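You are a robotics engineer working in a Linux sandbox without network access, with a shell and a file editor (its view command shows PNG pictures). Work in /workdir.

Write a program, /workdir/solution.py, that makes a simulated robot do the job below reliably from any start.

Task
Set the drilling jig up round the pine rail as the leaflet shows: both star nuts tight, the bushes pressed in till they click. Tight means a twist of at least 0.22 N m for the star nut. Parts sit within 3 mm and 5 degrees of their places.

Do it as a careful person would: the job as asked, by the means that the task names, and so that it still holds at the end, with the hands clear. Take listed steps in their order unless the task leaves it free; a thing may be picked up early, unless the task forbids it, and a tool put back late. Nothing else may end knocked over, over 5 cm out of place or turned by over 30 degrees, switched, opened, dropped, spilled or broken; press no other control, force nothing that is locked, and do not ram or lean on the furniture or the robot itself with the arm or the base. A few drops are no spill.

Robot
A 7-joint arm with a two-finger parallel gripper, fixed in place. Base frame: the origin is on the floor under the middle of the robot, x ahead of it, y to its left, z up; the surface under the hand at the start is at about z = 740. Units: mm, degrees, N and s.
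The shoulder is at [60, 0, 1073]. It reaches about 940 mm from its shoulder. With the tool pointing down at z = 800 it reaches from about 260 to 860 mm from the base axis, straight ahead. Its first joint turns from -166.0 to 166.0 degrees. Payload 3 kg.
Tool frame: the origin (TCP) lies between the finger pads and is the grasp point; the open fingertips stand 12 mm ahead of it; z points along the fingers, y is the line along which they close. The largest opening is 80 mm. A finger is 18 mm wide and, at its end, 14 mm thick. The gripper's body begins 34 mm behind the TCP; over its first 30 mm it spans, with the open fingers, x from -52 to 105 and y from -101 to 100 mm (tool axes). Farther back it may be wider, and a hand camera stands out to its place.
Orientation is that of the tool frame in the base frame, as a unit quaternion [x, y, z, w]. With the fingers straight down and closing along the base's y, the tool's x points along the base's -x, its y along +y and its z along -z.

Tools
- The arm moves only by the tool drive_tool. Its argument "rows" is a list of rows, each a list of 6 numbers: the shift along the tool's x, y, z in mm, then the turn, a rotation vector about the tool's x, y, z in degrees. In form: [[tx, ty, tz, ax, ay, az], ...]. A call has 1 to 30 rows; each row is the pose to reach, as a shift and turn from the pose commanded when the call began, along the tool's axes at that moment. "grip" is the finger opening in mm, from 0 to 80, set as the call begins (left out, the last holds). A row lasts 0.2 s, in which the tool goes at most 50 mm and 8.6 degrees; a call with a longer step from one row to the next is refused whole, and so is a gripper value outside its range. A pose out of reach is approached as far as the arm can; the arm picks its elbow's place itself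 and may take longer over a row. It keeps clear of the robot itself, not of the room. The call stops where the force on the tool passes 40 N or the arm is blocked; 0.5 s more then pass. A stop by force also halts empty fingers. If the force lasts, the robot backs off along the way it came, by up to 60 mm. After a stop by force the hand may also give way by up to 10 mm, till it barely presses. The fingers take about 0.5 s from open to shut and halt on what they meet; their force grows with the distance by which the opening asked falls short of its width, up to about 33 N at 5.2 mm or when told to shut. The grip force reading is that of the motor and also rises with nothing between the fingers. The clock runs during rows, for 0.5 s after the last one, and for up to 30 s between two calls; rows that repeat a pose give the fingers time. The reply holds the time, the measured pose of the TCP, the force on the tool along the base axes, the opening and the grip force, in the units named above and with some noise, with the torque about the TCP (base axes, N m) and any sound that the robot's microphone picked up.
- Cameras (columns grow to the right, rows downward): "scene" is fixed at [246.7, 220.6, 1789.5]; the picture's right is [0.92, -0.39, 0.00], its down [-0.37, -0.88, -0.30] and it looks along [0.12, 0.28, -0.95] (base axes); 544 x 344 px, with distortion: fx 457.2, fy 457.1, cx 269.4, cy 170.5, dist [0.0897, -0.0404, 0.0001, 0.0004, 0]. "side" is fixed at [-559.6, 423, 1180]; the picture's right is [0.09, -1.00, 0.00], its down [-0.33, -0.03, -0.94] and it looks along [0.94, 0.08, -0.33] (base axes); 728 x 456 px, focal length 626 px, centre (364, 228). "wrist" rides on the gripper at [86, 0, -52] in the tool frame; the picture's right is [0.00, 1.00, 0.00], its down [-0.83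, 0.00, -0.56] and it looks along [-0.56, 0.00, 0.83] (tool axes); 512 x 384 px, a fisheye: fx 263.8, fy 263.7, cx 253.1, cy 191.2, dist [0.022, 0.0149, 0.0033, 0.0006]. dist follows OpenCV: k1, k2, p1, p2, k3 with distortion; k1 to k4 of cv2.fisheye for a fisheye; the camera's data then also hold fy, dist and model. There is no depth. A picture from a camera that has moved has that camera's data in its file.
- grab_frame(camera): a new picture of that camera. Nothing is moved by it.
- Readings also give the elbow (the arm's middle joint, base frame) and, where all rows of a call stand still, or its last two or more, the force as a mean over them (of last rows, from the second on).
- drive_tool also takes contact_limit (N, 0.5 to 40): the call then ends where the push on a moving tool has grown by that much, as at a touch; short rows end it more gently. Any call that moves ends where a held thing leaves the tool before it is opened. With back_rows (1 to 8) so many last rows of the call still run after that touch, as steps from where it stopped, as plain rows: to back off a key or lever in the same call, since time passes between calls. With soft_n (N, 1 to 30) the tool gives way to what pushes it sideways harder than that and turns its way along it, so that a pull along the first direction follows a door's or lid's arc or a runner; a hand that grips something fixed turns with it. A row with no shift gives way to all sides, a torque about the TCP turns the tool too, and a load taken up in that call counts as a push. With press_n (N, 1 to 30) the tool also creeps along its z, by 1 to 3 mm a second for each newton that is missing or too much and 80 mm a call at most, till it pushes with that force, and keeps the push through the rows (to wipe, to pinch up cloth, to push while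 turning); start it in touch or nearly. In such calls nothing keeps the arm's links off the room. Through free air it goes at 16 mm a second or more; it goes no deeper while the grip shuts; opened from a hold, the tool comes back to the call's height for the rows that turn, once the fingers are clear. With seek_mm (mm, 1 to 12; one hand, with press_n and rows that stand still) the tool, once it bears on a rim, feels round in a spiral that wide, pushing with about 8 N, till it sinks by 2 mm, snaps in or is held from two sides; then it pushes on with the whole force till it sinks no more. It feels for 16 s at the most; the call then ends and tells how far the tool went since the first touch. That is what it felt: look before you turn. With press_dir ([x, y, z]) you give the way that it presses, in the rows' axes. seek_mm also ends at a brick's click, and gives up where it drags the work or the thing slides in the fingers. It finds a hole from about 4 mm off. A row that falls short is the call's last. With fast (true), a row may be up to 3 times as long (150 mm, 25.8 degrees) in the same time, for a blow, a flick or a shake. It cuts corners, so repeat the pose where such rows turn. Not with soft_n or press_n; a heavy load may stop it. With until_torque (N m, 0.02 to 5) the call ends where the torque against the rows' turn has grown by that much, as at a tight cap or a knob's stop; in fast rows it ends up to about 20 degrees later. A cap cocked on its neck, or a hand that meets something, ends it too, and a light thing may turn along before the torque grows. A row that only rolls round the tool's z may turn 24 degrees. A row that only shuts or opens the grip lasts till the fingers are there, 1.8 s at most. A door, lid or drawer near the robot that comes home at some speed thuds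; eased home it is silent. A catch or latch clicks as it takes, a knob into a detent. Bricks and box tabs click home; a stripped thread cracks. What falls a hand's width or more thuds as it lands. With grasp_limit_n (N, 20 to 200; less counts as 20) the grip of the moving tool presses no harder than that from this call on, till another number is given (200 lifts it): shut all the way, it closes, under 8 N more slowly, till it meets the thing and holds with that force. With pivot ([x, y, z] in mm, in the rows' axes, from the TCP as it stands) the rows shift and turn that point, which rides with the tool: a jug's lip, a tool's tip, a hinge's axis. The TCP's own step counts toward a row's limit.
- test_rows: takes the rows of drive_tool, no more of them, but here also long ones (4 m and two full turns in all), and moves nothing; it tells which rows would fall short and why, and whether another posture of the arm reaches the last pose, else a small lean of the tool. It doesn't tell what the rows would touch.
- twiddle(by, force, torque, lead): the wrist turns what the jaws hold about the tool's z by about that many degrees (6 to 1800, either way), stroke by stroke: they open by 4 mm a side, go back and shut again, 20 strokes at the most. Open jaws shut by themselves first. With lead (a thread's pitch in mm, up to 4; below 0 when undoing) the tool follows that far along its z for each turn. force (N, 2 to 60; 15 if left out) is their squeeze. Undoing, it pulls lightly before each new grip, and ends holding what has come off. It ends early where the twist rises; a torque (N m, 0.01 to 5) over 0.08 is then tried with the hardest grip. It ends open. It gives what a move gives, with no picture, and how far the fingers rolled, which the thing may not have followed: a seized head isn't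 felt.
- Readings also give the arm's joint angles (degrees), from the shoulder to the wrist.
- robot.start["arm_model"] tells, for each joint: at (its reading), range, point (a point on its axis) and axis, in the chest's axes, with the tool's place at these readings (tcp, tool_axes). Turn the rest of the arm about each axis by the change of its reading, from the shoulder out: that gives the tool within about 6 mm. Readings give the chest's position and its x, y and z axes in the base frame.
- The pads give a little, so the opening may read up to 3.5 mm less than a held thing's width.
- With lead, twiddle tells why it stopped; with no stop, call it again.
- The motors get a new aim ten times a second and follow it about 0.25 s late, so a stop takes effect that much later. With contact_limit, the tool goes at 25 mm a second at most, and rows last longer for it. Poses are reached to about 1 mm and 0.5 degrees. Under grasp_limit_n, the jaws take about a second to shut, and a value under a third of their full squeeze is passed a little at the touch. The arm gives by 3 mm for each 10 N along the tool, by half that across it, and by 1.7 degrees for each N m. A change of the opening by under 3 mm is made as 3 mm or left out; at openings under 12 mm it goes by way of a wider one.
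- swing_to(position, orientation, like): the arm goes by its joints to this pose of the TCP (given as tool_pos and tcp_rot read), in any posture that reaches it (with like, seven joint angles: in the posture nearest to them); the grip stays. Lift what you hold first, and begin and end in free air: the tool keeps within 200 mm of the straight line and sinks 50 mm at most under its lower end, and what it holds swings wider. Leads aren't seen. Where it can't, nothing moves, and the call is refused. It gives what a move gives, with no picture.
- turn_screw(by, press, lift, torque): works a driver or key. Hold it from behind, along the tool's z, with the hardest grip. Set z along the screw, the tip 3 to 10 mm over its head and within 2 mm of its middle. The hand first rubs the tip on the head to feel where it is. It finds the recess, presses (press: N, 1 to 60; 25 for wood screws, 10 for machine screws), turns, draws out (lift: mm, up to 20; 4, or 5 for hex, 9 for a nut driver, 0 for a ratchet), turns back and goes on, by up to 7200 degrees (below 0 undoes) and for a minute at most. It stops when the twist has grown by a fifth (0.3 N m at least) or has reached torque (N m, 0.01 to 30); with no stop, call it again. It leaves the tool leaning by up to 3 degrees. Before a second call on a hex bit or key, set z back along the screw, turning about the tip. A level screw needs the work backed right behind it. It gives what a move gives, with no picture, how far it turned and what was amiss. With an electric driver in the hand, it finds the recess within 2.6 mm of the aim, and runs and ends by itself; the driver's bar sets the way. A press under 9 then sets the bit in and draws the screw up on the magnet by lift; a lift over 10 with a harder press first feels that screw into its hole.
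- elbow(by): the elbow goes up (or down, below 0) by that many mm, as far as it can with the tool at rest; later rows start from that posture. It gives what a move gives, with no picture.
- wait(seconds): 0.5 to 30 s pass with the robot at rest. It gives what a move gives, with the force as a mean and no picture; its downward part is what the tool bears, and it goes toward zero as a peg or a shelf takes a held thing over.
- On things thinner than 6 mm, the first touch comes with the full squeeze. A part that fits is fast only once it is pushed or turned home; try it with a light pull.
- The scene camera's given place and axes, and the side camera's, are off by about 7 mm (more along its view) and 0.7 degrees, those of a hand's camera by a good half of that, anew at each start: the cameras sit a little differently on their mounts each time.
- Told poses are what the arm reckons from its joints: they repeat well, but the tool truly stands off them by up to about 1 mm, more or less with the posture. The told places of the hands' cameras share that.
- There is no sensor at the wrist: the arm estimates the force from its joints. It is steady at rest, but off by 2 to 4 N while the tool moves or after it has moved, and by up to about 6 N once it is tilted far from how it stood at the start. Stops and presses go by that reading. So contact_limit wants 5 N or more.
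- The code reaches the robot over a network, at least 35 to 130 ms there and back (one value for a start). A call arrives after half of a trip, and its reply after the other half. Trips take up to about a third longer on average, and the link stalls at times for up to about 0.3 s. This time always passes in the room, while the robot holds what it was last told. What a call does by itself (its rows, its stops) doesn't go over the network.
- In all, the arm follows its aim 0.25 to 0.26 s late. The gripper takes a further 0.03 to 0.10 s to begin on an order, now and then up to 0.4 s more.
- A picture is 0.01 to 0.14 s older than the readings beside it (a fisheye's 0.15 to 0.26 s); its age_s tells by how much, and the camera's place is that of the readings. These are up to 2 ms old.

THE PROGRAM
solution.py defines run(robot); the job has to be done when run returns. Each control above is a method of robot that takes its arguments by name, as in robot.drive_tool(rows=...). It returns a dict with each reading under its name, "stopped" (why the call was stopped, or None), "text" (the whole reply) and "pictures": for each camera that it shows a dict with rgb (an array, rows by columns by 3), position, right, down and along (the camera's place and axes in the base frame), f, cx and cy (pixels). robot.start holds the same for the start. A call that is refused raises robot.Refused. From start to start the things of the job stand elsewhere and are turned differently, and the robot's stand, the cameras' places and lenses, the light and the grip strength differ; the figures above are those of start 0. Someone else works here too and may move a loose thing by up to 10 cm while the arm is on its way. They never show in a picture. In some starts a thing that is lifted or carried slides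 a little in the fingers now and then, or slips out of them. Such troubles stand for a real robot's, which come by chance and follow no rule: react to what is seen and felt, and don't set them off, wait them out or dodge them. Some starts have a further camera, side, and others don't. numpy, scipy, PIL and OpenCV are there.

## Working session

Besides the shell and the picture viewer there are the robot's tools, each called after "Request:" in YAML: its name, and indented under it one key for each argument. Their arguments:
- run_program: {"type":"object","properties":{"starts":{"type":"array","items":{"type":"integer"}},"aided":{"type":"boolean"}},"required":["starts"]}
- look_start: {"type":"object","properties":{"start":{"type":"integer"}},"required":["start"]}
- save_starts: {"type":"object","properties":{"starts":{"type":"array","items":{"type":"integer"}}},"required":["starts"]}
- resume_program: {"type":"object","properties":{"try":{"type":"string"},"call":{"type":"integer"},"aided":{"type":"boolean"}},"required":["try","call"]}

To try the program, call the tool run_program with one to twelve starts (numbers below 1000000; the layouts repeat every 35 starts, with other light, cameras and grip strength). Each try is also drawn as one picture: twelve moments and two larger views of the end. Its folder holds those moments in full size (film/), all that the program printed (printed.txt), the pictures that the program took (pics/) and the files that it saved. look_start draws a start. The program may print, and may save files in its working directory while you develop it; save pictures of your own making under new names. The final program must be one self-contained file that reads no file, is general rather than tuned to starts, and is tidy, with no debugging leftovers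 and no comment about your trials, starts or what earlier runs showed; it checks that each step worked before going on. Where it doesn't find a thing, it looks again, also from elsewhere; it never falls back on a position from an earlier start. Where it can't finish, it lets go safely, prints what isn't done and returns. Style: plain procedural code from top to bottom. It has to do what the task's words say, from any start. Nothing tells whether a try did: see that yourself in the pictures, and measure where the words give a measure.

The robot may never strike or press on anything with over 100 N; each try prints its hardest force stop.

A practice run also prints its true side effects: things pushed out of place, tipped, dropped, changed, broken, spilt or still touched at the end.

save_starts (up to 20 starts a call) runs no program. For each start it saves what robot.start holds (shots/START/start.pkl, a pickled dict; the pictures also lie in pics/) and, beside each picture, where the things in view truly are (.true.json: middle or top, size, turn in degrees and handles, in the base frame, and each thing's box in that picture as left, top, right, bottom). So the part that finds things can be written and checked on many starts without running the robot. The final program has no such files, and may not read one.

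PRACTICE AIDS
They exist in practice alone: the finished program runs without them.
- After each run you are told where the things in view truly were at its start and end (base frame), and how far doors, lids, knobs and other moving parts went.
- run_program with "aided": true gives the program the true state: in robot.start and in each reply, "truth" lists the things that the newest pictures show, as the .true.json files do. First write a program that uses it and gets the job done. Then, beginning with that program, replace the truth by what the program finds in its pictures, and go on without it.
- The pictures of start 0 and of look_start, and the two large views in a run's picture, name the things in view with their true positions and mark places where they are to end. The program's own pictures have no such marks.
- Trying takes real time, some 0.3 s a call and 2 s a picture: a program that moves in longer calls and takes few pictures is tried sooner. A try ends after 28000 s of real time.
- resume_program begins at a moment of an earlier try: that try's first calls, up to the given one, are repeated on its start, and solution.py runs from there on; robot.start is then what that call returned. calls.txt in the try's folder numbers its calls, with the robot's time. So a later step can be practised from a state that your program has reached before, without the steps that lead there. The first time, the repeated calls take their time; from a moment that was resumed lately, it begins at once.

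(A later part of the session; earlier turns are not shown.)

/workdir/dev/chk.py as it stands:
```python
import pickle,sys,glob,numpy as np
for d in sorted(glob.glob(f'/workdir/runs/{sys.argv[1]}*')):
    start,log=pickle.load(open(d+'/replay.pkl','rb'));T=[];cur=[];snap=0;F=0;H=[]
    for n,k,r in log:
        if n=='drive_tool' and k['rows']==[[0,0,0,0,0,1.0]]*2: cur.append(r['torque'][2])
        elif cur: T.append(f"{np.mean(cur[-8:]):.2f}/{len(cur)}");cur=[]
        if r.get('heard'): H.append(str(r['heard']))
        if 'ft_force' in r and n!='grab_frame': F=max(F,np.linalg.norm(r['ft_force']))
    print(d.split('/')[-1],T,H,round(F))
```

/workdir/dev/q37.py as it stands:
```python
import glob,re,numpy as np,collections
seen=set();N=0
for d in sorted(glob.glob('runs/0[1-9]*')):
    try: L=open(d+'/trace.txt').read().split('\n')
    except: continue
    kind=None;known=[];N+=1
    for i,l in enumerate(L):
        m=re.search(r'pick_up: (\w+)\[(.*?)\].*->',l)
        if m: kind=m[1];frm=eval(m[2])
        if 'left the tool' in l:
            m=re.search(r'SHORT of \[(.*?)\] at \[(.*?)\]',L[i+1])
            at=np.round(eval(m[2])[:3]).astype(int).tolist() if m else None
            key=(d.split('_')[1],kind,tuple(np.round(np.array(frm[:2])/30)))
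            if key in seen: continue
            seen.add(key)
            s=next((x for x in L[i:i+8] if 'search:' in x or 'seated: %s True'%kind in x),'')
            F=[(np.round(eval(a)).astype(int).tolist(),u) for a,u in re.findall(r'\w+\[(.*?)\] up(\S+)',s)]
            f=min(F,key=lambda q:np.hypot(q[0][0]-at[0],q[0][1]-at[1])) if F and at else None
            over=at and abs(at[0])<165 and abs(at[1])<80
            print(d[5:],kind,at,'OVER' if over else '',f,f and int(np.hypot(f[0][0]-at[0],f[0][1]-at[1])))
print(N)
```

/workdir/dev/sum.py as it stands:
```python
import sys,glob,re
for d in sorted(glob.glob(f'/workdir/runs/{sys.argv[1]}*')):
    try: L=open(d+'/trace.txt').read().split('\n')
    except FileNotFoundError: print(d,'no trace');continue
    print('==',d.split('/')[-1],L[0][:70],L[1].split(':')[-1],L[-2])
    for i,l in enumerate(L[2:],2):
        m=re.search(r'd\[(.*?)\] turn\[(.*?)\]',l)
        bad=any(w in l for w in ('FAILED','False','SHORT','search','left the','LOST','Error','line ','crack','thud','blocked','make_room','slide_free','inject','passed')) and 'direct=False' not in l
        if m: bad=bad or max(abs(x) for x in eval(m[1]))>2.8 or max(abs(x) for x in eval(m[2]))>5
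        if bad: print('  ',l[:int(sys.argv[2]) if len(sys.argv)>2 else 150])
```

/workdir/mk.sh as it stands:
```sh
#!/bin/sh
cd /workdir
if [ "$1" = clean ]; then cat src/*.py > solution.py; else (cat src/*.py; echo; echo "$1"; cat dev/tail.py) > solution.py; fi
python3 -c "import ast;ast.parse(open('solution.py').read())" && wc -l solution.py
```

Request:
run_program:
  starts: [133,45,61,105,136,137,138,139,140,141,142,143]

```text
start 133: the program ran to its end; ended at 894 s after 341 calls; force stops 0; side effects: none; picture: runs/043_start133/film.png
truly, at the start (base frame, mm): rest pad middle [424.0, -22.0, 746.0], turned 33.0 degrees; rest pad middle [674.0, 252.0, 746.0], turned 147.0 degrees; round locating stop middle [392.0, -257.0, 753.0], turned 120.0 degrees; round locating stop middle [444.0, -204.0, 753.0], turned 99.0 degrees; round locating stop middle [738.0, 120.0, 753.0], turned 71.0 degrees; pine rail blank middle [553.0, 237.0, 750.0], turned -116.0 degrees; spacer sleeve middle [659.0, 111.0, 756.0], turned -27.0 degrees; spacer sleeve middle [416.0, 174.0, 756.0], turned 127.0 degrees; drill plate middle [705.0, -95.0, 759.0], turned -90.0 degrees; drill bush middle [475.0, -472.0, 751.0], turned 88.0 degrees; drill bush middle [755.0, -393.0, 751.0], turned -44.0 degrees; star nut middle [700.0, -279.0, 754.0], turned 175.0 degrees; star nut middle [489.0, -359.0, 754.0], turned -155.0 degrees
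truly, at the end (base frame, mm): rest pad middle [582.0, -33.0, 762.0], turned 90.0 degrees; rest pad middle [582.0, -157.0, 762.0], turned 90.0 degrees; round locating stop middle [544.0, -95.0, 769.0], turned 120.0 degrees; round locating stop middle [621.0, -33.0, 769.0], turned 101.0 degrees; round locating stop middle [620.0, -157.0, 769.0], turned 79.0 degrees; pine rail blank middle [581.0, -96.0, 778.0], turned -90.0 degrees; spacer sleeve middle [582.0, 18.0, 772.0], turned -27.0 degrees; spacer sleeve middle [582.0, -208.0, 772.0], turned 126.0 degrees; drill plate middle [582.0, -95.0, 793.0], turned -90.0 degrees; drill bush middle [582.0, -165.0, 801.0], turned -132.0 degrees; drill bush middle [582.0, -25.0, 801.0], turned 46.0 degrees; star nut middle [582.0, 18.0, 812.0], turned 82.0 degrees; star nut middle [582.0, -208.0, 812.0], turned -159.0 degrees; jig leaflet middle [877.0, -8.0, 873.0], turned -89.0 degrees
The bush has slipped out of the fingers.
The jig is set up.

start 45: the program ran to its end; ended at 910 s after 367 calls; force stops 0; side effects: none; picture: runs/043_start45/film.png
truly, at the start (base frame, mm): rest pad middle [443.0, 330.0, 746.0], turned 58.0 degrees; rest pad middle [357.0, 534.0, 746.0], turned 112.0 degrees; round locating stop middle [631.0, 23.0, 753.0], turned 109.0 degrees; round locating stop middle [457.0, 181.0, 753.0], turned 116.0 degrees; round locating stop middle [502.0, 623.0, 753.0], turned -22.0 degrees; pine rail blank middle [203.0, 545.0, 750.0], turned -49.0 degrees; spacer sleeve middle [436.0, 743.0, 756.0], turned 127.0 degrees; spacer sleeve middle [434.0, 612.0, 756.0], turned 75.0 degrees; drill plate middle [636.0, 502.0, 759.0], turned -45.0 degrees; drill bush middle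 [442.0, 243.0, 751.0], turned 122.0 degrees; drill bush middle [751.0, 386.0, 751.0], turned 86.0 degrees; star nut middle [531.0, 246.0, 754.0], turned -22.0 degrees; star nut middle [659.0, 232.0, 754.0], turned 35.0 degrees
truly, at the end (base frame, mm): rest pad middle [506.0, 459.0, 762.0], turned -45.0 degrees; rest pad middle [593.0, 371.0, 762.0], turned 135.0 degrees; round locating stop middle [522.0, 388.0, 769.0], turned 109.0 degrees; round locating stop middle [533.0, 486.0, 769.0], turned 119.0 degrees; round locating stop middle [620.0, 399.0, 769.0], turned -19.0 degrees; pine rail blank middle [551.0, 414.0, 778.0], turned -45.0 degrees; spacer sleeve middle [629.0, 335.0, 772.0], turned 127.0 degrees; spacer sleeve middle [469.0, 495.0, 772.0], turned 75.0 degrees; drill plate middle [549.0, 415.0, 793.0], turned -45.0 degrees; drill bush middle [499.0, 465.0, 801.0], turned -165.0 degrees; drill bush middle [599.0, 366.0, 801.0], turned -34.0 degrees; star nut middle [469.0, 495.0, 812.0], turned -113.0 degrees; star nut middle [629.0, 335.0, 812.0], turned 3.0 degrees; jig leaflet middle [815.0, 625.0, 873.0], turned -48.0 degrees
The pad has slipped out of the fingers.
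The jig is set up.

start 61: the program ran to its end; ended at 832 s after 314 calls; force stops 0; side effects: none; picture: runs/043_start61/film.png
truly, at the start (base frame, mm): rest pad middle [633.0, -449.0, 746.0], turned 36.0 degrees; rest pad middle [563.0, -376.0, 746.0], turned 57.0 degrees; round locating stop middle [71.0, -530.0, 753.0], turned -145.0 degrees; round locating stop middle [95.0, -712.0, 753.0], turned 74.0 degrees; round locating stop middle [444.0, -236.0, 753.0], turned 14.0 degrees; pine rail blank middle [648.0, -249.0, 750.0], turned -163.0 degrees; spacer sleeve middle [389.0, -114.0, 756.0], turned -179.0 degrees; spacer sleeve middle [282.0, -381.0, 756.0], turned 11.0 degrees; drill plate middle [467.0, -530.0, 759.0], turned -135.0 degrees; drill bush middle [264.0, -716.0, 751.0], turned -3.0 degrees; drill bush middle [114.0, -602.0, 751.0], turned 68.0 degrees; star nut middle [127.0, -490.0, 754.0], turned -162.0 degrees; star nut middle [205.0, -755.0, 754.0], turned -127.0 degrees
truly, at the end (base frame, mm): rest pad middle [336.0, -487.0, 762.0], turned 45.0 degrees; rest pad middle [423.0, -400.0, 762.0], turned 45.0 degrees; round locating stop middle [451.0, -427.0, 769.0], turned -146.0 degrees; round locating stop middle [353.0, -417.0, 769.0], turned 134.0 degrees; round locating stop middle [363.0, -514.0, 769.0], turned 11.0 degrees; pine rail blank middle [381.0, -444.0, 778.0], turned -135.0 degrees; spacer sleeve middle [299.0, -523.0, 772.0], turned -179.0 degrees; spacer sleeve middle [460.0, -364.0, 772.0], turned 11.0 degrees; drill plate middle [379.0, -443.0, 793.0], turned -135.0 degrees; drill bush middle [429.0, -394.0, 801.0], turned 86.0 degrees; drill bush middle [330.0, -493.0,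 801.0], turned -8.0 degrees; star nut middle [460.0, -363.0, 812.0], turned 156.0 degrees; star nut middle [300.0, -523.0, 812.0], turned -145.0 degrees; jig leaflet middle [514.0, -760.0, 873.0], turned -124.0 degrees
The jig is set up.

start 105: the program ran to its end; ended at 952 s after 368 calls; force stops 1, the hardest at 40 N; side effects: none; picture: runs/043_start105/film.png
truly, at the start (base frame, mm): rest pad middle [172.0, 558.0, 746.0], turned 138.0 degrees; rest pad middle [136.0, 705.0, 746.0], turned 49.0 degrees; round locating stop middle [606.0, 226.0, 753.0], turned -100.0 degrees; round locating stop middle [597.0, 438.0, 753.0], turned 110.0 degrees; round locating stop middle [292.0, 797.0, 753.0], turned 25.0 degrees; pine rail blank middle [53.0, 672.0, 750.0], turned 140.0 degrees; spacer sleeve middle [276.0, 700.0, 756.0], turned -157.0 degrees; spacer sleeve middle [277.0, 415.0, 756.0], turned 74.0 degrees; drill plate middle [460.0, 608.0, 759.0], turned -45.0 degrees; drill bush middle [676.0, 417.0, 751.0], turned -89.0 degrees; drill bush middle [537.0, 197.0, 751.0], turned 174.0 degrees; star nut middle [256.0, 328.0, 754.0], turned 178.0 degrees; star nut middle [421.0, 293.0, 754.0], turned 24.0 degrees
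truly, at the end (base frame, mm): rest pad middle [329.0, 565.0, 762.0], turned 135.0 degrees; rest pad middle [416.0, 477.0, 762.0], turned -45.0 degrees; round locating stop middle [356.0, 592.0, 769.0], turned -26.0 degrees; round locating stop middle [444.0, 505.0, 769.0], turned 98.0 degrees; round locating stop middle [346.0, 494.0, 769.0], turned 37.0 degrees; pine rail blank middle [373.0, 521.0, 778.0], turned 135.0 degrees; spacer sleeve middle [453.0, 441.0, 772.0], turned -156.0 degrees; spacer sleeve middle [293.0, 601.0, 772.0], turned 75.0 degrees; drill plate middle [373.0, 521.0, 793.0], turned -45.0 degrees; drill bush middle [324.0, 571.0, 801.0], turned 1.0 degrees; drill bush middle [422.0, 471.0, 801.0], turned 84.0 degrees; star nut middle [293.0, 601.0, 812.0], turned 63.0 degrees; star nut middle [453.0, 441.0, 812.0], turned -54.0 degrees; jig leaflet middle [641.0, 657.0, 873.0], turned -43.0 degrees
The stop has slipped out of the fingers.
The stop has slipped out of the fingers.
The stop has slipped out of the fingers.
The stop has slipped out of the fingers.
The jig is set up.

start 136: the program ran to its end; ended at 950 s after 347 calls; force stops 0; side effects: none; picture: runs/043_start136/film.png
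truly, at the start (base frame, mm): rest pad middle [413.0, 243.0, 746.0], turned 53.0 degrees; rest pad middle [723.0, 276.0, 746.0], turned 88.0 degrees; round locating stop middle [409.0, -394.0, 753.0], turned 21.0 degrees; round locating stop middle [820.0, -441.0, 753.0], turned 136.0 degrees; round locating stop middle [661.0, 329.0, 753.0], turned 91.0 degrees; pine rail blank middle [583.0, 180.0, 750.0], turned 88.0 degrees; spacer sleeve middle [660.0, 111.0, 756.0], turned 22.0 degrees; spacer sleeve middle [411.0, 87.0, 756.0], turned -14.0 degrees; drill plate middle [705.0, -95.0, 759.0], turned -90.0 degrees; drill bush middle [440.0, -21.0, 751.0], turned 82.0 degrees; drill bush middle [353.0, -257.0, 751.0], turned -40.0 degrees; star nut middle [727.0, -342.0, 754.0], turned 14.0 degrees; star nut middle [456.0, -268.0, 754.0], turned 12.0 degrees; thumb nut middle [557.0, 445.0, 747.0], turned -90.0 degrees; lock ring middle [647.0, 438.0, 748.0], turned -90.0 degrees; baffle disc middle [557.0, 525.0, 745.0], turned -90.0 degrees
truly, at the end (base frame, mm): rest pad middle [582.0, -157.0, 762.0], turned -90.0 degrees; rest pad middle [582.0, -34.0, 762.0], turned 90.0 degrees; round locating stop middle [621.0, -33.0, 769.0], turned 21.0 degrees; round locating stop middle [543.0, -95.0, 769.0], turned -11.0 degrees; round locating stop middle [620.0, -157.0, 769.0], turned 1.0 degrees; pine rail blank middle [582.0, -95.0, 778.0], turned 90.0 degrees; spacer sleeve middle [582.0, -208.0, 772.0], turned 18.0 degrees; spacer sleeve middle [582.0, 18.0, 772.0], turned -14.0 degrees; drill plate middle [581.0, -96.0, 793.0], turned -90.0 degrees; drill bush middle [582.0, -26.0, 801.0], turned 172.0 degrees; drill bush middle [581.0, -166.0,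 801.0], turned -116.0 degrees; star nut middle [582.0, -208.0, 812.0], turned -40.0 degrees; star nut middle [582.0, 18.0, 812.0], turned -40.0 degrees; jig leaflet middle [915.0, -117.0, 873.0], turned -85.0 degrees
The pad has slipped out of the fingers.
The sleeve has slipped out of the fingers.
The jig is set up.

start 137: the program ran to its end; ended at 1049 s after 408 calls; force stops 0; side effects: none; picture: runs/043_start137/film.png
truly, at the start (base frame, mm): rest pad middle [701.0, 53.0, 746.0], turned -163.0 degrees; rest pad middle [482.0, 289.0, 746.0], turned -67.0 degrees; round locating stop middle [752.0, -336.0, 753.0], turned -65.0 degrees; round locating stop middle [567.0, -552.0, 753.0], turned 162.0 degrees; round locating stop middle [617.0, 130.0, 753.0], turned 56.0 degrees; pine rail blank middle [462.0, 148.0, 750.0], turned -28.0 degrees; spacer sleeve middle [698.0, 159.0, 756.0], turned -102.0 degrees; spacer sleeve middle [428.0, -16.0, 756.0], turned -130.0 degrees; drill plate middle [705.0, -145.0, 759.0], turned -90.0 degrees; drill bush middle [756.0, -243.0, 751.0], turned -139.0 degrees; drill bush middle [542.0, -428.0, 751.0], turned -121.0 degrees; star nut middle [457.0, -173.0, 754.0], turned 39.0 degrees; star nut middle [706.0, -402.0, 754.0], turned -33.0 degrees
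truly, at the end (base frame, mm): rest pad middle [582.0, -83.0, 762.0], turned 90.0 degrees; rest pad middle [582.0, -207.0, 762.0], turned -90.0 degrees; round locating stop middle [544.0, -145.0, 769.0], turned -91.0 degrees; round locating stop middle [621.0, -83.0, 769.0], turned -108.0 degrees; round locating stop middle [620.0, -207.0, 769.0], turned 56.0 degrees; pine rail blank middle [582.0, -146.0, 778.0], turned 91.0 degrees; spacer sleeve middle [582.0, -258.0, 772.0], turned -147.0 degrees; spacer sleeve middle [582.0, -32.0, 772.0], turned -130.0 degrees; drill plate middle [581.0, -146.0, 793.0], turned -90.0 degrees; drill bush middle [581.0, -216.0, 801.0], turned -35.0 degrees; drill bush middle [581.0, -76.0, 801.0], turned -31.0 degrees; star nut middle [582.0, -32.0, 812.0], turned 22.0 degrees; star nut middle [582.0, -258.0, 812.0], turned -101.0 degrees; jig leaflet middle [908.0, -279.0, 873.0], turned -84.0 degrees
The pad has slipped out of the fingers.
The stop has slipped out of the fingers.
The bush has slipped out of the fingers.
The bush has slipped out of the fingers.
The jig is set up.

start 138: the program ran to its end; ended at 832 s after 305 calls; force stops 0; side effects: none; picture: runs/043_start138/film.png
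truly, at the start (base frame, mm): rest pad middle [359.0, 603.0, 746.0], turned -106.0 degrees; rest pad middle [501.0, 655.0, 746.0], turned 143.0 degrees; round locating stop middle [703.0, 388.0, 753.0], turned 109.0 degrees; round locating stop middle [613.0, 234.0, 753.0], turned 62.0 degrees; round locating stop middle [345.0, 739.0, 753.0], turned 93.0 degrees; pine rail blank middle [175.0, 635.0, 750.0], turned 158.0 degrees; spacer sleeve middle [445.0, 309.0, 756.0], turned 50.0 degrees; spacer sleeve middle [233.0, 309.0, 756.0], turned -101.0 degrees; drill plate middle [566.0, 502.0, 759.0], turned -45.0 degrees; drill bush middle [440.0, 248.0, 751.0], turned 8.0 degrees; drill bush middle [671.0, 120.0, 751.0], turned 90.0 degrees; star nut middle [781.0, 190.0, 754.0], turned 163.0 degrees; star nut middle [617.0, 539.0, 754.0], turned -58.0 degrees
truly, at the end (base frame, mm): rest pad middle [523.0, 371.0, 762.0], turned 135.0 degrees; rest pad middle [435.0, 459.0, 762.0], turned 135.0 degrees; round locating stop middle [550.0, 399.0, 769.0], turned 106.0 degrees; round locating stop middle [462.0, 486.0, 769.0], turned 59.0 degrees; round locating stop middle [452.0, 388.0, 769.0], turned 93.0 degrees; pine rail blank middle [479.0, 415.0, 778.0], turned 135.0 degrees; spacer sleeve middle [398.0, 495.0, 772.0], turned 50.0 degrees; spacer sleeve middle [558.0, 335.0, 772.0], turned -146.0 degrees; drill plate middle [479.0, 416.0, 793.0], turned -45.0 degrees; drill bush middle [429.0, 465.0, 801.0], turned 97.0 degrees; drill bush middle [528.0, 366.0, 801.0], turned 0.0 degrees; star nut middle [399.0, 495.0, 812.0], turned -173.0 degrees; star nut middle [559.0, 335.0, 812.0], turned -114.0 degrees; jig leaflet middle [726.0, 652.0, 873.0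], turned -47.0 degrees
The jig is set up.

start 139: the program ran to its end; ended at 850 s after 320 calls; force stops 1, the hardest at 40 N; side effects: none; picture: runs/043_start139/film.png
truly, at the start (base frame, mm): rest pad middle [762.0, -98.0, 746.0], turned -27.0 degrees; rest pad middle [771.0, 50.0, 746.0], turned 52.0 degrees; round locating stop middle [460.0, -479.0, 753.0], turned 154.0 degrees; round locating stop middle [710.0, -513.0, 753.0], turned 178.0 degrees; round locating stop middle [681.0, 93.0, 753.0], turned 58.0 degrees; pine rail blank middle [471.0, 49.0, 750.0], turned -127.0 degrees; spacer sleeve middle [691.0, 257.0, 756.0], turned 95.0 degrees; spacer sleeve middle [661.0, 156.0, 756.0], turned 137.0 degrees; drill plate middle [705.0, -145.0, 759.0], turned -90.0 degrees; drill bush middle [461.0, -228.0, 751.0], turned 53.0 degrees; drill bush middle [544.0, -543.0, 751.0], turned -8.0 degrees; star nut middle [712.0, -424.0, 754.0], turned 57.0 degrees; star nut middle [337.0, -408.0, 754.0], turned -35.0 degrees
truly, at the end (base frame, mm): rest pad middle [582.0, -207.0, 762.0], turned -90.0 degrees; rest pad middle [582.0, -83.0, 762.0], turned 90.0 degrees; round locating stop middle [621.0, -83.0, 769.0], turned 148.0 degrees; round locating stop middle [544.0, -145.0, 769.0], turned -121.0 degrees; round locating stop middle [620.0, -207.0, 769.0], turned 57.0 degrees; pine rail blank middle [583.0, -145.0, 778.0], turned -90.0 degrees; spacer sleeve middle [582.0, -258.0, 772.0], turned 95.0 degrees; spacer sleeve middle [582.0, -32.0, 772.0], turned 137.0 degrees; drill plate middle [581.0, -145.0, 793.0], turned -90.0 degrees; drill bush middle [582.0, -75.0, 801.0], turned 144.0 degrees; drill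 bush middle [581.0, -215.0, 801.0], turned -8.0 degrees; star nut middle [582.0, -32.0, 812.0], turned 21.0 degrees; star nut middle [582.0, -258.0, 812.0], turned -42.0 degrees; jig leaflet middle [933.0, -226.0, 873.0], turned -87.0 degrees
The jig is set up.

start 140: the program ran to its end; ended at 949 s after 357 calls; force stops 0; side effects: none; picture: runs/043_start140/film.png
truly, at the start (base frame, mm): rest pad middle [172.0, 558.0, 746.0], turned 138.0 degrees; rest pad middle [136.0, 705.0, 746.0], turned 49.0 degrees; round locating stop middle [606.0, 226.0, 753.0], turned -100.0 degrees; round locating stop middle [597.0, 438.0, 753.0], turned 110.0 degrees; round locating stop middle [292.0, 797.0, 753.0], turned 25.0 degrees; pine rail blank middle [53.0, 672.0, 750.0], turned 140.0 degrees; spacer sleeve middle [276.0, 700.0, 756.0], turned -157.0 degrees; spacer sleeve middle [277.0, 415.0, 756.0], turned 74.0 degrees; drill plate middle [460.0, 608.0, 759.0], turned -45.0 degrees; drill bush middle [676.0, 417.0, 751.0], turned -89.0 degrees; drill bush middle [537.0, 197.0, 751.0], turned 174.0 degrees; star nut middle [256.0, 328.0, 754.0], turned 178.0 degrees; star nut middle [421.0, 293.0, 754.0], turned 24.0 degrees
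truly, at the end (base frame, mm): rest pad middle [329.0, 565.0, 762.0], turned 135.0 degrees; rest pad middle [416.0, 477.0, 762.0], turned -45.0 degrees; round locating stop middle [444.0, 505.0, 769.0], turned -79.0 degrees; round locating stop middle [356.0, 592.0, 769.0], turned 107.0 degrees; round locating stop middle [346.0, 494.0, 769.0], turned 19.0 degrees; pine rail blank middle [373.0, 522.0, 778.0], turned 136.0 degrees; spacer sleeve middle [453.0, 441.0, 772.0], turned 144.0 degrees; spacer sleeve middle [293.0, 601.0, 772.0], turned 74.0 degrees; drill plate middle [372.0, 521.0, 793.0], turned -45.0 degrees; drill bush middle [422.0, 472.0, 801.0], turned -28.0 degrees; drill bush middle [323.0, 571.0, 801.0], turned -96.0 degrees; star nut middle [293.0, 601.0, 812.0], turned 67.0 degrees; star nut middle [452.0, 441.0, 812.0], turned -55.0 degrees; jig leaflet middle [641.0, 658.0, 873.0], turned -43.0 degrees
The bush has slipped out of the fingers.
The jig is set up.

start 141: the program ran to its end; ended at 1061 s after 407 calls; force stops 0; side effects: none; picture: runs/043_start141/film.png
truly, at the start (base frame, mm): rest pad middle [168.0, 794.0, 746.0], turned -16.0 degrees; rest pad middle [104.0, 737.0, 746.0], turned -25.0 degrees; round locating stop middle [492.0, 510.0, 753.0], turned -111.0 degrees; round locating stop middle [680.0, 471.0, 753.0], turned 152.0 degrees; round locating stop middle [237.0, 853.0, 753.0], turned -52.0 degrees; pine rail blank middle [35.0, 580.0, 750.0], turned -2.0 degrees; spacer sleeve middle [208.0, 536.0, 756.0], turned 13.0 degrees; spacer sleeve middle [67.0, 834.0, 756.0], turned 55.0 degrees; drill plate middle [389.0, 679.0, 759.0], turned -45.0 degrees; drill bush middle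 [585.0, 393.0, 751.0], turned 9.0 degrees; drill bush middle [577.0, 461.0, 751.0], turned 60.0 degrees; star nut middle [495.0, 666.0, 754.0], turned 63.0 degrees; star nut middle [371.0, 390.0, 754.0], turned -117.0 degrees
truly, at the end (base frame, mm): rest pad middle [346.0, 548.0, 762.0], turned -45.0 degrees; rest pad middle [258.0, 636.0, 762.0], turned -45.0 degrees; round locating stop middle [285.0, 663.0, 769.0], turned -101.0 degrees; round locating stop middle [373.0, 575.0, 769.0], turned 104.0 degrees; round locating stop middle [275.0, 565.0, 769.0], turned -31.0 degrees; pine rail blank middle [302.0, 592.0, 778.0], turned -45.0 degrees; spacer sleeve middle [222.0, 672.0, 772.0], turned 13.0 degrees; spacer sleeve middle [382.0, 512.0, 772.0], turned -35.0 degrees; drill plate middle [302.0, 591.0, 793.0], turned -45.0 degrees; drill bush middle [252.0, 641.0, 801.0], turned 114.0 degrees; drill bush middle [351.0, 542.0, 801.0], turned 57.0 degrees; star nut middle [382.0, 512.0, 812.0], turned -117.0 degrees; star nut middle [222.0, 672.0, 812.0], turned 123.0 degrees; jig leaflet middle [558.0, 842.0, 873.0], turned -46.0 degrees
The stop has slipped out of the fingers.
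The bush has slipped out of the fingers.
The bush has slipped out of the fingers.
The jig is set up.

start 142: the program ran to its end; ended at 867 s after 337 calls; force stops 0; side effects: none; picture: runs/043_start142/film.png
truly, at the start (base frame, mm): rest pad middle [742.0, -28.0, 746.0], turned -178.0 degrees; rest pad middle [363.0, 198.0, 746.0], turned 33.0 degrees; round locating stop middle [757.0, -366.0, 753.0], turned 15.0 degrees; round locating stop middle [359.0, -278.0, 753.0], turned 62.0 degrees; round locating stop middle [676.0, 181.0, 753.0], turned 17.0 degrees; pine rail blank middle [432.0, 338.0, 750.0], turned -169.0 degrees; spacer sleeve middle [756.0, 31.0, 756.0], turned 91.0 degrees; spacer sleeve middle [581.0, 414.0, 756.0], turned -87.0 degrees; drill plate middle [705.0, 5.0, 759.0], turned -90.0 degrees; drill bush middle [675.0, -186.0, 751.0], turned 126.0 degrees; drill bush middle [812.0, -98.0, 751.0], turned -19.0 degrees; star nut middle [683.0, -281.0, 754.0], turned -86.0 degrees; star nut middle [392.0, -48.0, 754.0], turned 133.0 degrees
truly, at the end (base frame, mm): rest pad middle [582.0, -57.0, 762.0], turned 90.0 degrees; rest pad middle [582.0, 67.0, 762.0], turned -90.0 degrees; round locating stop middle [544.0, 5.0, 769.0], turned 75.0 degrees; round locating stop middle [621.0, -57.0, 769.0], turned 56.0 degrees; round locating stop middle [621.0, 67.0, 769.0], turned 12.0 degrees; pine rail blank middle [583.0, 4.0, 778.0], turned -90.0 degrees; spacer sleeve middle [582.0, 118.0, 772.0], turned 76.0 degrees; spacer sleeve middle [582.0, -108.0, 772.0], turned -161.0 degrees; drill plate middle [582.0, 5.0, 793.0], turned -90.0 degrees; drill bush middle [582.0, 75.0, 801.0], turned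 -160.0 degrees; drill bush middle [582.0, -65.0, 801.0], turned -108.0 degrees; star nut middle [582.0, -108.0, 812.0], turned -98.0 degrees; star nut middle [582.0, 118.0, 812.0], turned 80.0 degrees; jig leaflet middle [943.0, 12.0, 873.0], turned -90.0 degrees
The jig is set up.

start 143: the program ran to its end; ended at 977 s after 367 calls; force stops 1, the hardest at 40 N; side effects: none; picture: runs/043_start143/film.png
truly, at the start (base frame, mm): rest pad middle [540.0, 546.0, 746.0], turned -130.0 degrees; rest pad middle [407.0, 569.0, 746.0], turned 10.0 degrees; round locating stop middle [806.0, 2.0, 753.0], turned 178.0 degrees; round locating stop middle [733.0, -17.0, 753.0], turned 18.0 degrees; round locating stop middle [490.0, 627.0, 753.0], turned -153.0 degrees; pine rail blank middle [246.0, 381.0, 750.0], turned -177.0 degrees; spacer sleeve middle [622.0, 519.0, 756.0], turned 138.0 degrees; spacer sleeve middle [556.0, 597.0, 756.0], turned 73.0 degrees; drill plate middle [672.0, 396.0, 759.0], turned -45.0 degrees; drill bush middle [594.0, 69.0, 751.0], turned -11.0 degrees; drill bush middle [711.0, 119.0, 751.0], turned -27.0 degrees; star nut middle [768.0, 253.0, 754.0], turned -154.0 degrees; star nut middle [889.0, 285.0, 754.0], turned 31.0 degrees
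truly, at the end (base frame, mm): rest pad middle [629.0, 265.0, 762.0], turned 135.0 degrees; rest pad middle [541.0, 353.0, 762.0], turned -45.0 degrees; round locating stop middle [558.0, 282.0, 769.0], turned 178.0 degrees; round locating stop middle [568.0, 380.0, 769.0], turned 15.0 degrees; round locating stop middle [656.0, 292.0, 769.0], turned 164.0 degrees; pine rail blank middle [585.0, 310.0, 778.0], turned 135.0 degrees; spacer sleeve middle [505.0, 389.0, 772.0], turned 138.0 degrees; spacer sleeve middle [665.0, 229.0, 772.0], turned 57.0 degrees; drill plate middle [585.0, 309.0, 793.0], turned -45.0 degrees; drill bush middle [634.0, 260.0, 801.0], turned 178.0 degrees; drill bush middle [535.0, 359.0, 801.0], turned 48.0 degrees; star nut middle [505.0, 389.0, 812.0], turned 66.0 degrees; star nut middle [665.0, 229.0, 812.0], turned 4.0 degrees; jig leaflet middle [777.0, 608.0, 873.0], turned -48.0 degrees
The bush has slipped out of the fingers.
The jig is set up.
```

```bash
cd /workdir; python3 dev/chk.py 043; python3 dev/sum.py 043 130 | grep -v "measure_hold: True\|left the tool\|LOST" | cut -c1-150; python3 dev/q37.py | grep ^043
```

```text
043_start105 ['0.43/15', '0.49/12'] ['snap', 'snap'] 28
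043_start133 ['0.52/12', '0.54/12'] ['snap', 'snap'] 27
043_start136 ['0.42/14', '0.48/12'] ['snap', 'snap'] 29
043_start137 ['0.51/12', '0.44/14'] ['snap', 'snap'] 30
043_start138 ['0.66/12', '0.42/13'] ['snap', 'snap'] 27
043_start139 ['0.53/12', '0.46/16'] ['snap', 'snap'] 28
043_start140 ['0.46/12', '0.41/14'] ['snap', 'snap'] 25
043_start141 ['0.44/15', '0.41/14'] ['snap', 'snap'] 30
043_start142 ['0.44/12', '0.48/12'] ['snap', 'snap'] 27
043_start143 ['0.40/12', '0.47/16'] ['snap', 'snap'] 31
043_start45 ['0.50/12', '0.46/17'] ['snap', 'snap'] 37
043_start61 ['0.42/13', '0.42/12'] ['snap', 'snap'] 26
== 043_start105 [26 39s] calibrate: share 1.00 mount [83.1, -3.1, -49.8] z0 739.4  [98.0, 194.0] 2 cpu 50
   [65 126s] travel: SHORT of [-62.0, 38.4, 63.3, -270.0, 0.5, -0.0] at [219.6, -39.1, 63.4, -269.9, 0.6, -0.0]
   [73 143s] search: stop[-252.2, 139.6, 13.5] up1.00 yaw0 s1.00; stop[374.0, -43.4, 13.5] up1.00 yaw-0 s0.99; stop[219.1, -22.5, 13.
   [114 225s] pick_up: stop[-252.2, 139.6, 13.5] up1.00 yaw0 s1.00 FAILED
   [116 226s] search: stop[-252.3, 137.5, 13.5] up1.00 yaw-0 s0.99
   [125 241s] pick_up: stop[-252.3, 137.5, 13.5] up1.00 yaw-0 s0.99 FAILED
   [127 244s] search: stop[-252.1, 138.0, 13.5] up1.00 yaw-0 s0.98
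   [146 279s] travel: SHORT of [-0.0, -38.9, 63.0, -270.0, -1.3, -0.0] at [-194.2, -170.1, 62.3, -238.3, -0.6, -0.2]
   [150 286s] search: stop[-223.5, -175.7, 13.5] up1.00 yaw-0 s0.98
   [364]   drive_tool stopped in row 2: the force on the tool passed its limit at 40 N (the readings are from af snap
== 043_start133 [25 38s] calibrate: share 1.00 mount [91.8, 2.7, -58.0] z0 740.0  [-86.0, 200.0] 1 cpu 40
   [83 158s] insert: False off [0.3, -0.9, 20.8, 0.0, 2.0, 0.2]
   [295 812s] travel: SHORT of [69.7, -0.1, 92.5, 0.0, -0.6, -0.0] at [336.5, -109.4, 64.7, 11.2, -0.4, -0.3]
   [299 820s] search: bush[392.7, -94.8, 11.8] up0.00 yaw127 s0.89
== 043_start136 [26 42s] calibrate: share 0.96 mount [86.6, -0.8, -58.3] z0 740.6  [33.0, 239.0] 5 cpu 49
   [35 76s] pick_up: pad[-371.1, 139.1, 6.0] up1.00 yaw89 s0.95 FAILED
   [37 78s] search: pad[-337.3, -170.2, 6.0] up1.00 yaw53 s1.01; pad[-367.1, 135.2, 6.0] up1.00 yaw86 s1.01
   [152 295s] travel: SHORT of [113.0, -1.0, 106.8, -270.0, -0.1, -0.0] at [-210.2, 15.4, 69.2, -270.0, 0.1, -0.1]
   [160 314s] search: sleeve[-190.3, 52.6, 16.0] up1.00 yaw0 s0.92
== 043_start137 [25 38s] calibrate: share 0.99 mount [86.7, -2.6, -51.9] z0 740.2  [143.0, 232.0] 6 cpu 56
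   [53 102s] travel: SHORT of [62.0, -0.8, 50.5, 90.0, 0.2, -0.0] at [-133.6, -122.3, 58.5, -269.9, 0.1, 0.0]
   [61 120s] search: pad[-167.6, -120.6, 6.0] up1.00 yaw90 s0.99
   [84 162s] travel: SHORT of [-62.0, 37.6, 63.6, -270.0, 0.4, 0.0] at [213.2, -49.6, 63.8, 89.8, 0.3, 0.0]
   [92 179s] search: stop[-274.6, 35.9, 13.5] up1.00 yaw-0 s1.02; stop[407.2, -14.2, 13.5] up1.00 yaw0 s0.97; stop[211.0, -19.3, 13.5
   [321 894s] travel: SHORT of [69.0, 0.0, 92.0, -0.0, -0.7, 0.0] at [93.2, 149.7, 64.5, 53.7, -0.3, 0.1]
   [325 901s] search: bush[58.5, 184.5, 11.5] up-1.00 yaw0 s0.94
   [360 968s] travel: SHORT of [69.4, 0.0, 92.6, 0.0, -1.1, -0.0] at [-342.0, 34.3, 65.6, -253.8, -0.1, -0.2]
   [364 974s] search: bush[-371.4, 48.7, 11.8] up0.00 yaw-71 s0.94
== 043_start138 [28 43s] calibrate: share 0.95 mount [84.8, 4.1, -47.8] z0 740.2  [3.0, 249.0] -2 cpu 35
== 043_start139 [27 39s] calibrate: share 0.97 mount [91.5, -2.6, -56.0] z0 740.1  [87.0, 257.0] 2 cpu 37
   [316]   drive_tool stopped in row 2: the force on the tool passed its limit at 40 N (the readings are from af snap
== 043_start140 [26 39s] calibrate: share 0.99 mount [87.0, -2.2, -44.0] z0 740.1  [98.0, 191.0] 2 cpu 42
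   [265 795s] travel: SHORT of [-70.7, -0.1, 92.4, -180.0, -0.2, 0.0] at [12.5, -128.1, 65.6, -179.8, -0.0, 0.1]
   [273 813s] search: bush[345.4, -111.7, 11.5] up1.00 yaw-0 s1.01; bush[54.6, -145.3, 11.8] up0.00 yaw16 s0.96
== 043_start141 [27 41s] calibrate: share 0.98 mount [83.9, 0.7, -55.4] z0 739.9  [4.0, 263.0] -1 cpu 55
   [111 207s] travel: SHORT of [-320.0, -260.0, 55.4, 149.9, 30.8, 0.0] at [-214.6, -95.3, 56.0, -235.0, 5.5, -0.0]
   [119 225s] search: stop[-164.0, -97.8, 14.5] up0.00 yaw-160 s0.99
   [311 904s] travel: SHORT of [-69.3, -0.1, 92.6, -180.0, -0.5, 0.0] at [242.2, -43.8, 65.8, -210.6, -0.4, -0.3]
   [315 912s] search: bush[340.7, 60.1, 11.5] up1.00 yaw-0 s0.99; bush[289.2, -51.5, 11.5] up1.00 yaw0 s0.91
   [325 930s] travel: SHORT of [380.0, 0.0, 51.6, 77.2, -45.0, 0.0] at [380.3, 0.2, 50.6, 77.6, -45.1, 0.3]
   [329 937s] search: bush[340.7, 60.1, 11.5] up1.00 yaw-0 s0.99; bush[408.8, 37.3, 11.8] up0.00 yaw92 s0.93
== 043_start142 [25 39s] calibrate: share 1.00 mount [87.5, 3.3, -56.8] z0 740.1  [-20.0, 267.0] 0 cpu 37
== 043_start143 [26 42s] calibrate: share 1.01 mount [85.6, 1.8, -48.4] z0 739.7  [-81.0, 253.0] -3 cpu 42
   [266 795s] travel: SHORT of [-68.8, 0.0, 92.1, -180.0, -0.8, 0.0] at [-58.0, -104.8, 64.5, -180.2, -0.9, -0.2]
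   [274 814s] search: bush[223.8, -44.6, 11.5] up1.00 yaw-0 s0.99; bush[-25.2, -126.4, 11.8] up0.00 yaw101 s0.87
   [363]   drive_tool stopped in row 2: the force on the tool passed its limit at 40 N (the readings are from af snap
== 043_start45 [28 43s] calibrate: share 0.99 mount [88.2, -2.0, -53.8] z0 740.9  [37.0, 243.0] -3 cpu 44
   [62 110s] pick_up: pad[-219.4, -51.7, 6.0] up1.00 yaw68 s0.99 FAILED
   [64 112s] search: pad[-273.8, 11.6, 6.0] up1.00 yaw68 s1.01
   [72 128s] travel: SHORT of [61.9, -1.8, 51.0, -270.0, -0.2, 0.0] at [-26.6, -127.9, 58.7, 89.7, -0.2, -0.2]
   [80 145s] search: pad[-59.8, -125.3, 6.0] up1.00 yaw90 s0.99
   [260 594s] insert: False off [0.5, 0.7, 9.9, 0.3, -1.1, -0.2]
== 043_start61 [28 44s] calibrate: share 0.99 mount [88.4, -1.5, -52.0] z0 740.2  [147.0, 226.0] 11 cpu 36
043_start105 stop [220, -39, 63]  ([219, -22, 14], '1.00') 17
043_start105 stop None  None None
043_start105 stop [-194, -170, 62]  ([-224, -176, 14], '1.00') 30
043_start136 None None  None None
043_start136 sleeve [-210, 15, 69]  ([-190, 53, 16], '1.00') 42
043_start137 pad [-134, -122, 58]  ([-168, -121, 6], '1.00') 34
043_start137 stop [213, -50, 64]  ([211, -19, 14], '1.00') 31
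043_start137 bush [93, 150, 64]  ([58, 184, 12], '-1.00') 48
043_start137 bush [-342, 34, 66]  ([-371, 49, 12], '0.00') 32
043_start140 bush [12, -128, 66]  ([55, -145, 12], '0.00') 46
043_start141 stop [-215, -95, 56]  ([-164, -98, 14], '0.00') 51
043_start141 bush [242, -44, 66]  ([289, -52, 12], '1.00') 47
043_start141 bush [380, 0, 51]  ([409, 37, 12], '0.00') 47
043_start143 bush [-58, -105, 64]  ([-25, -126, 12], '0.00') 39
043_start45 pad [-27, -128, 59]  ([-60, -125, 6], '1.00') 33
```

```bash
cd /workdir; ./mk.sh "_INJECT=7;_TIMES=1;_GROUPS=[('pad','sleeve','nut','rail'),('stop','bush','plate')]"
```

```text
2016 solution.py
```

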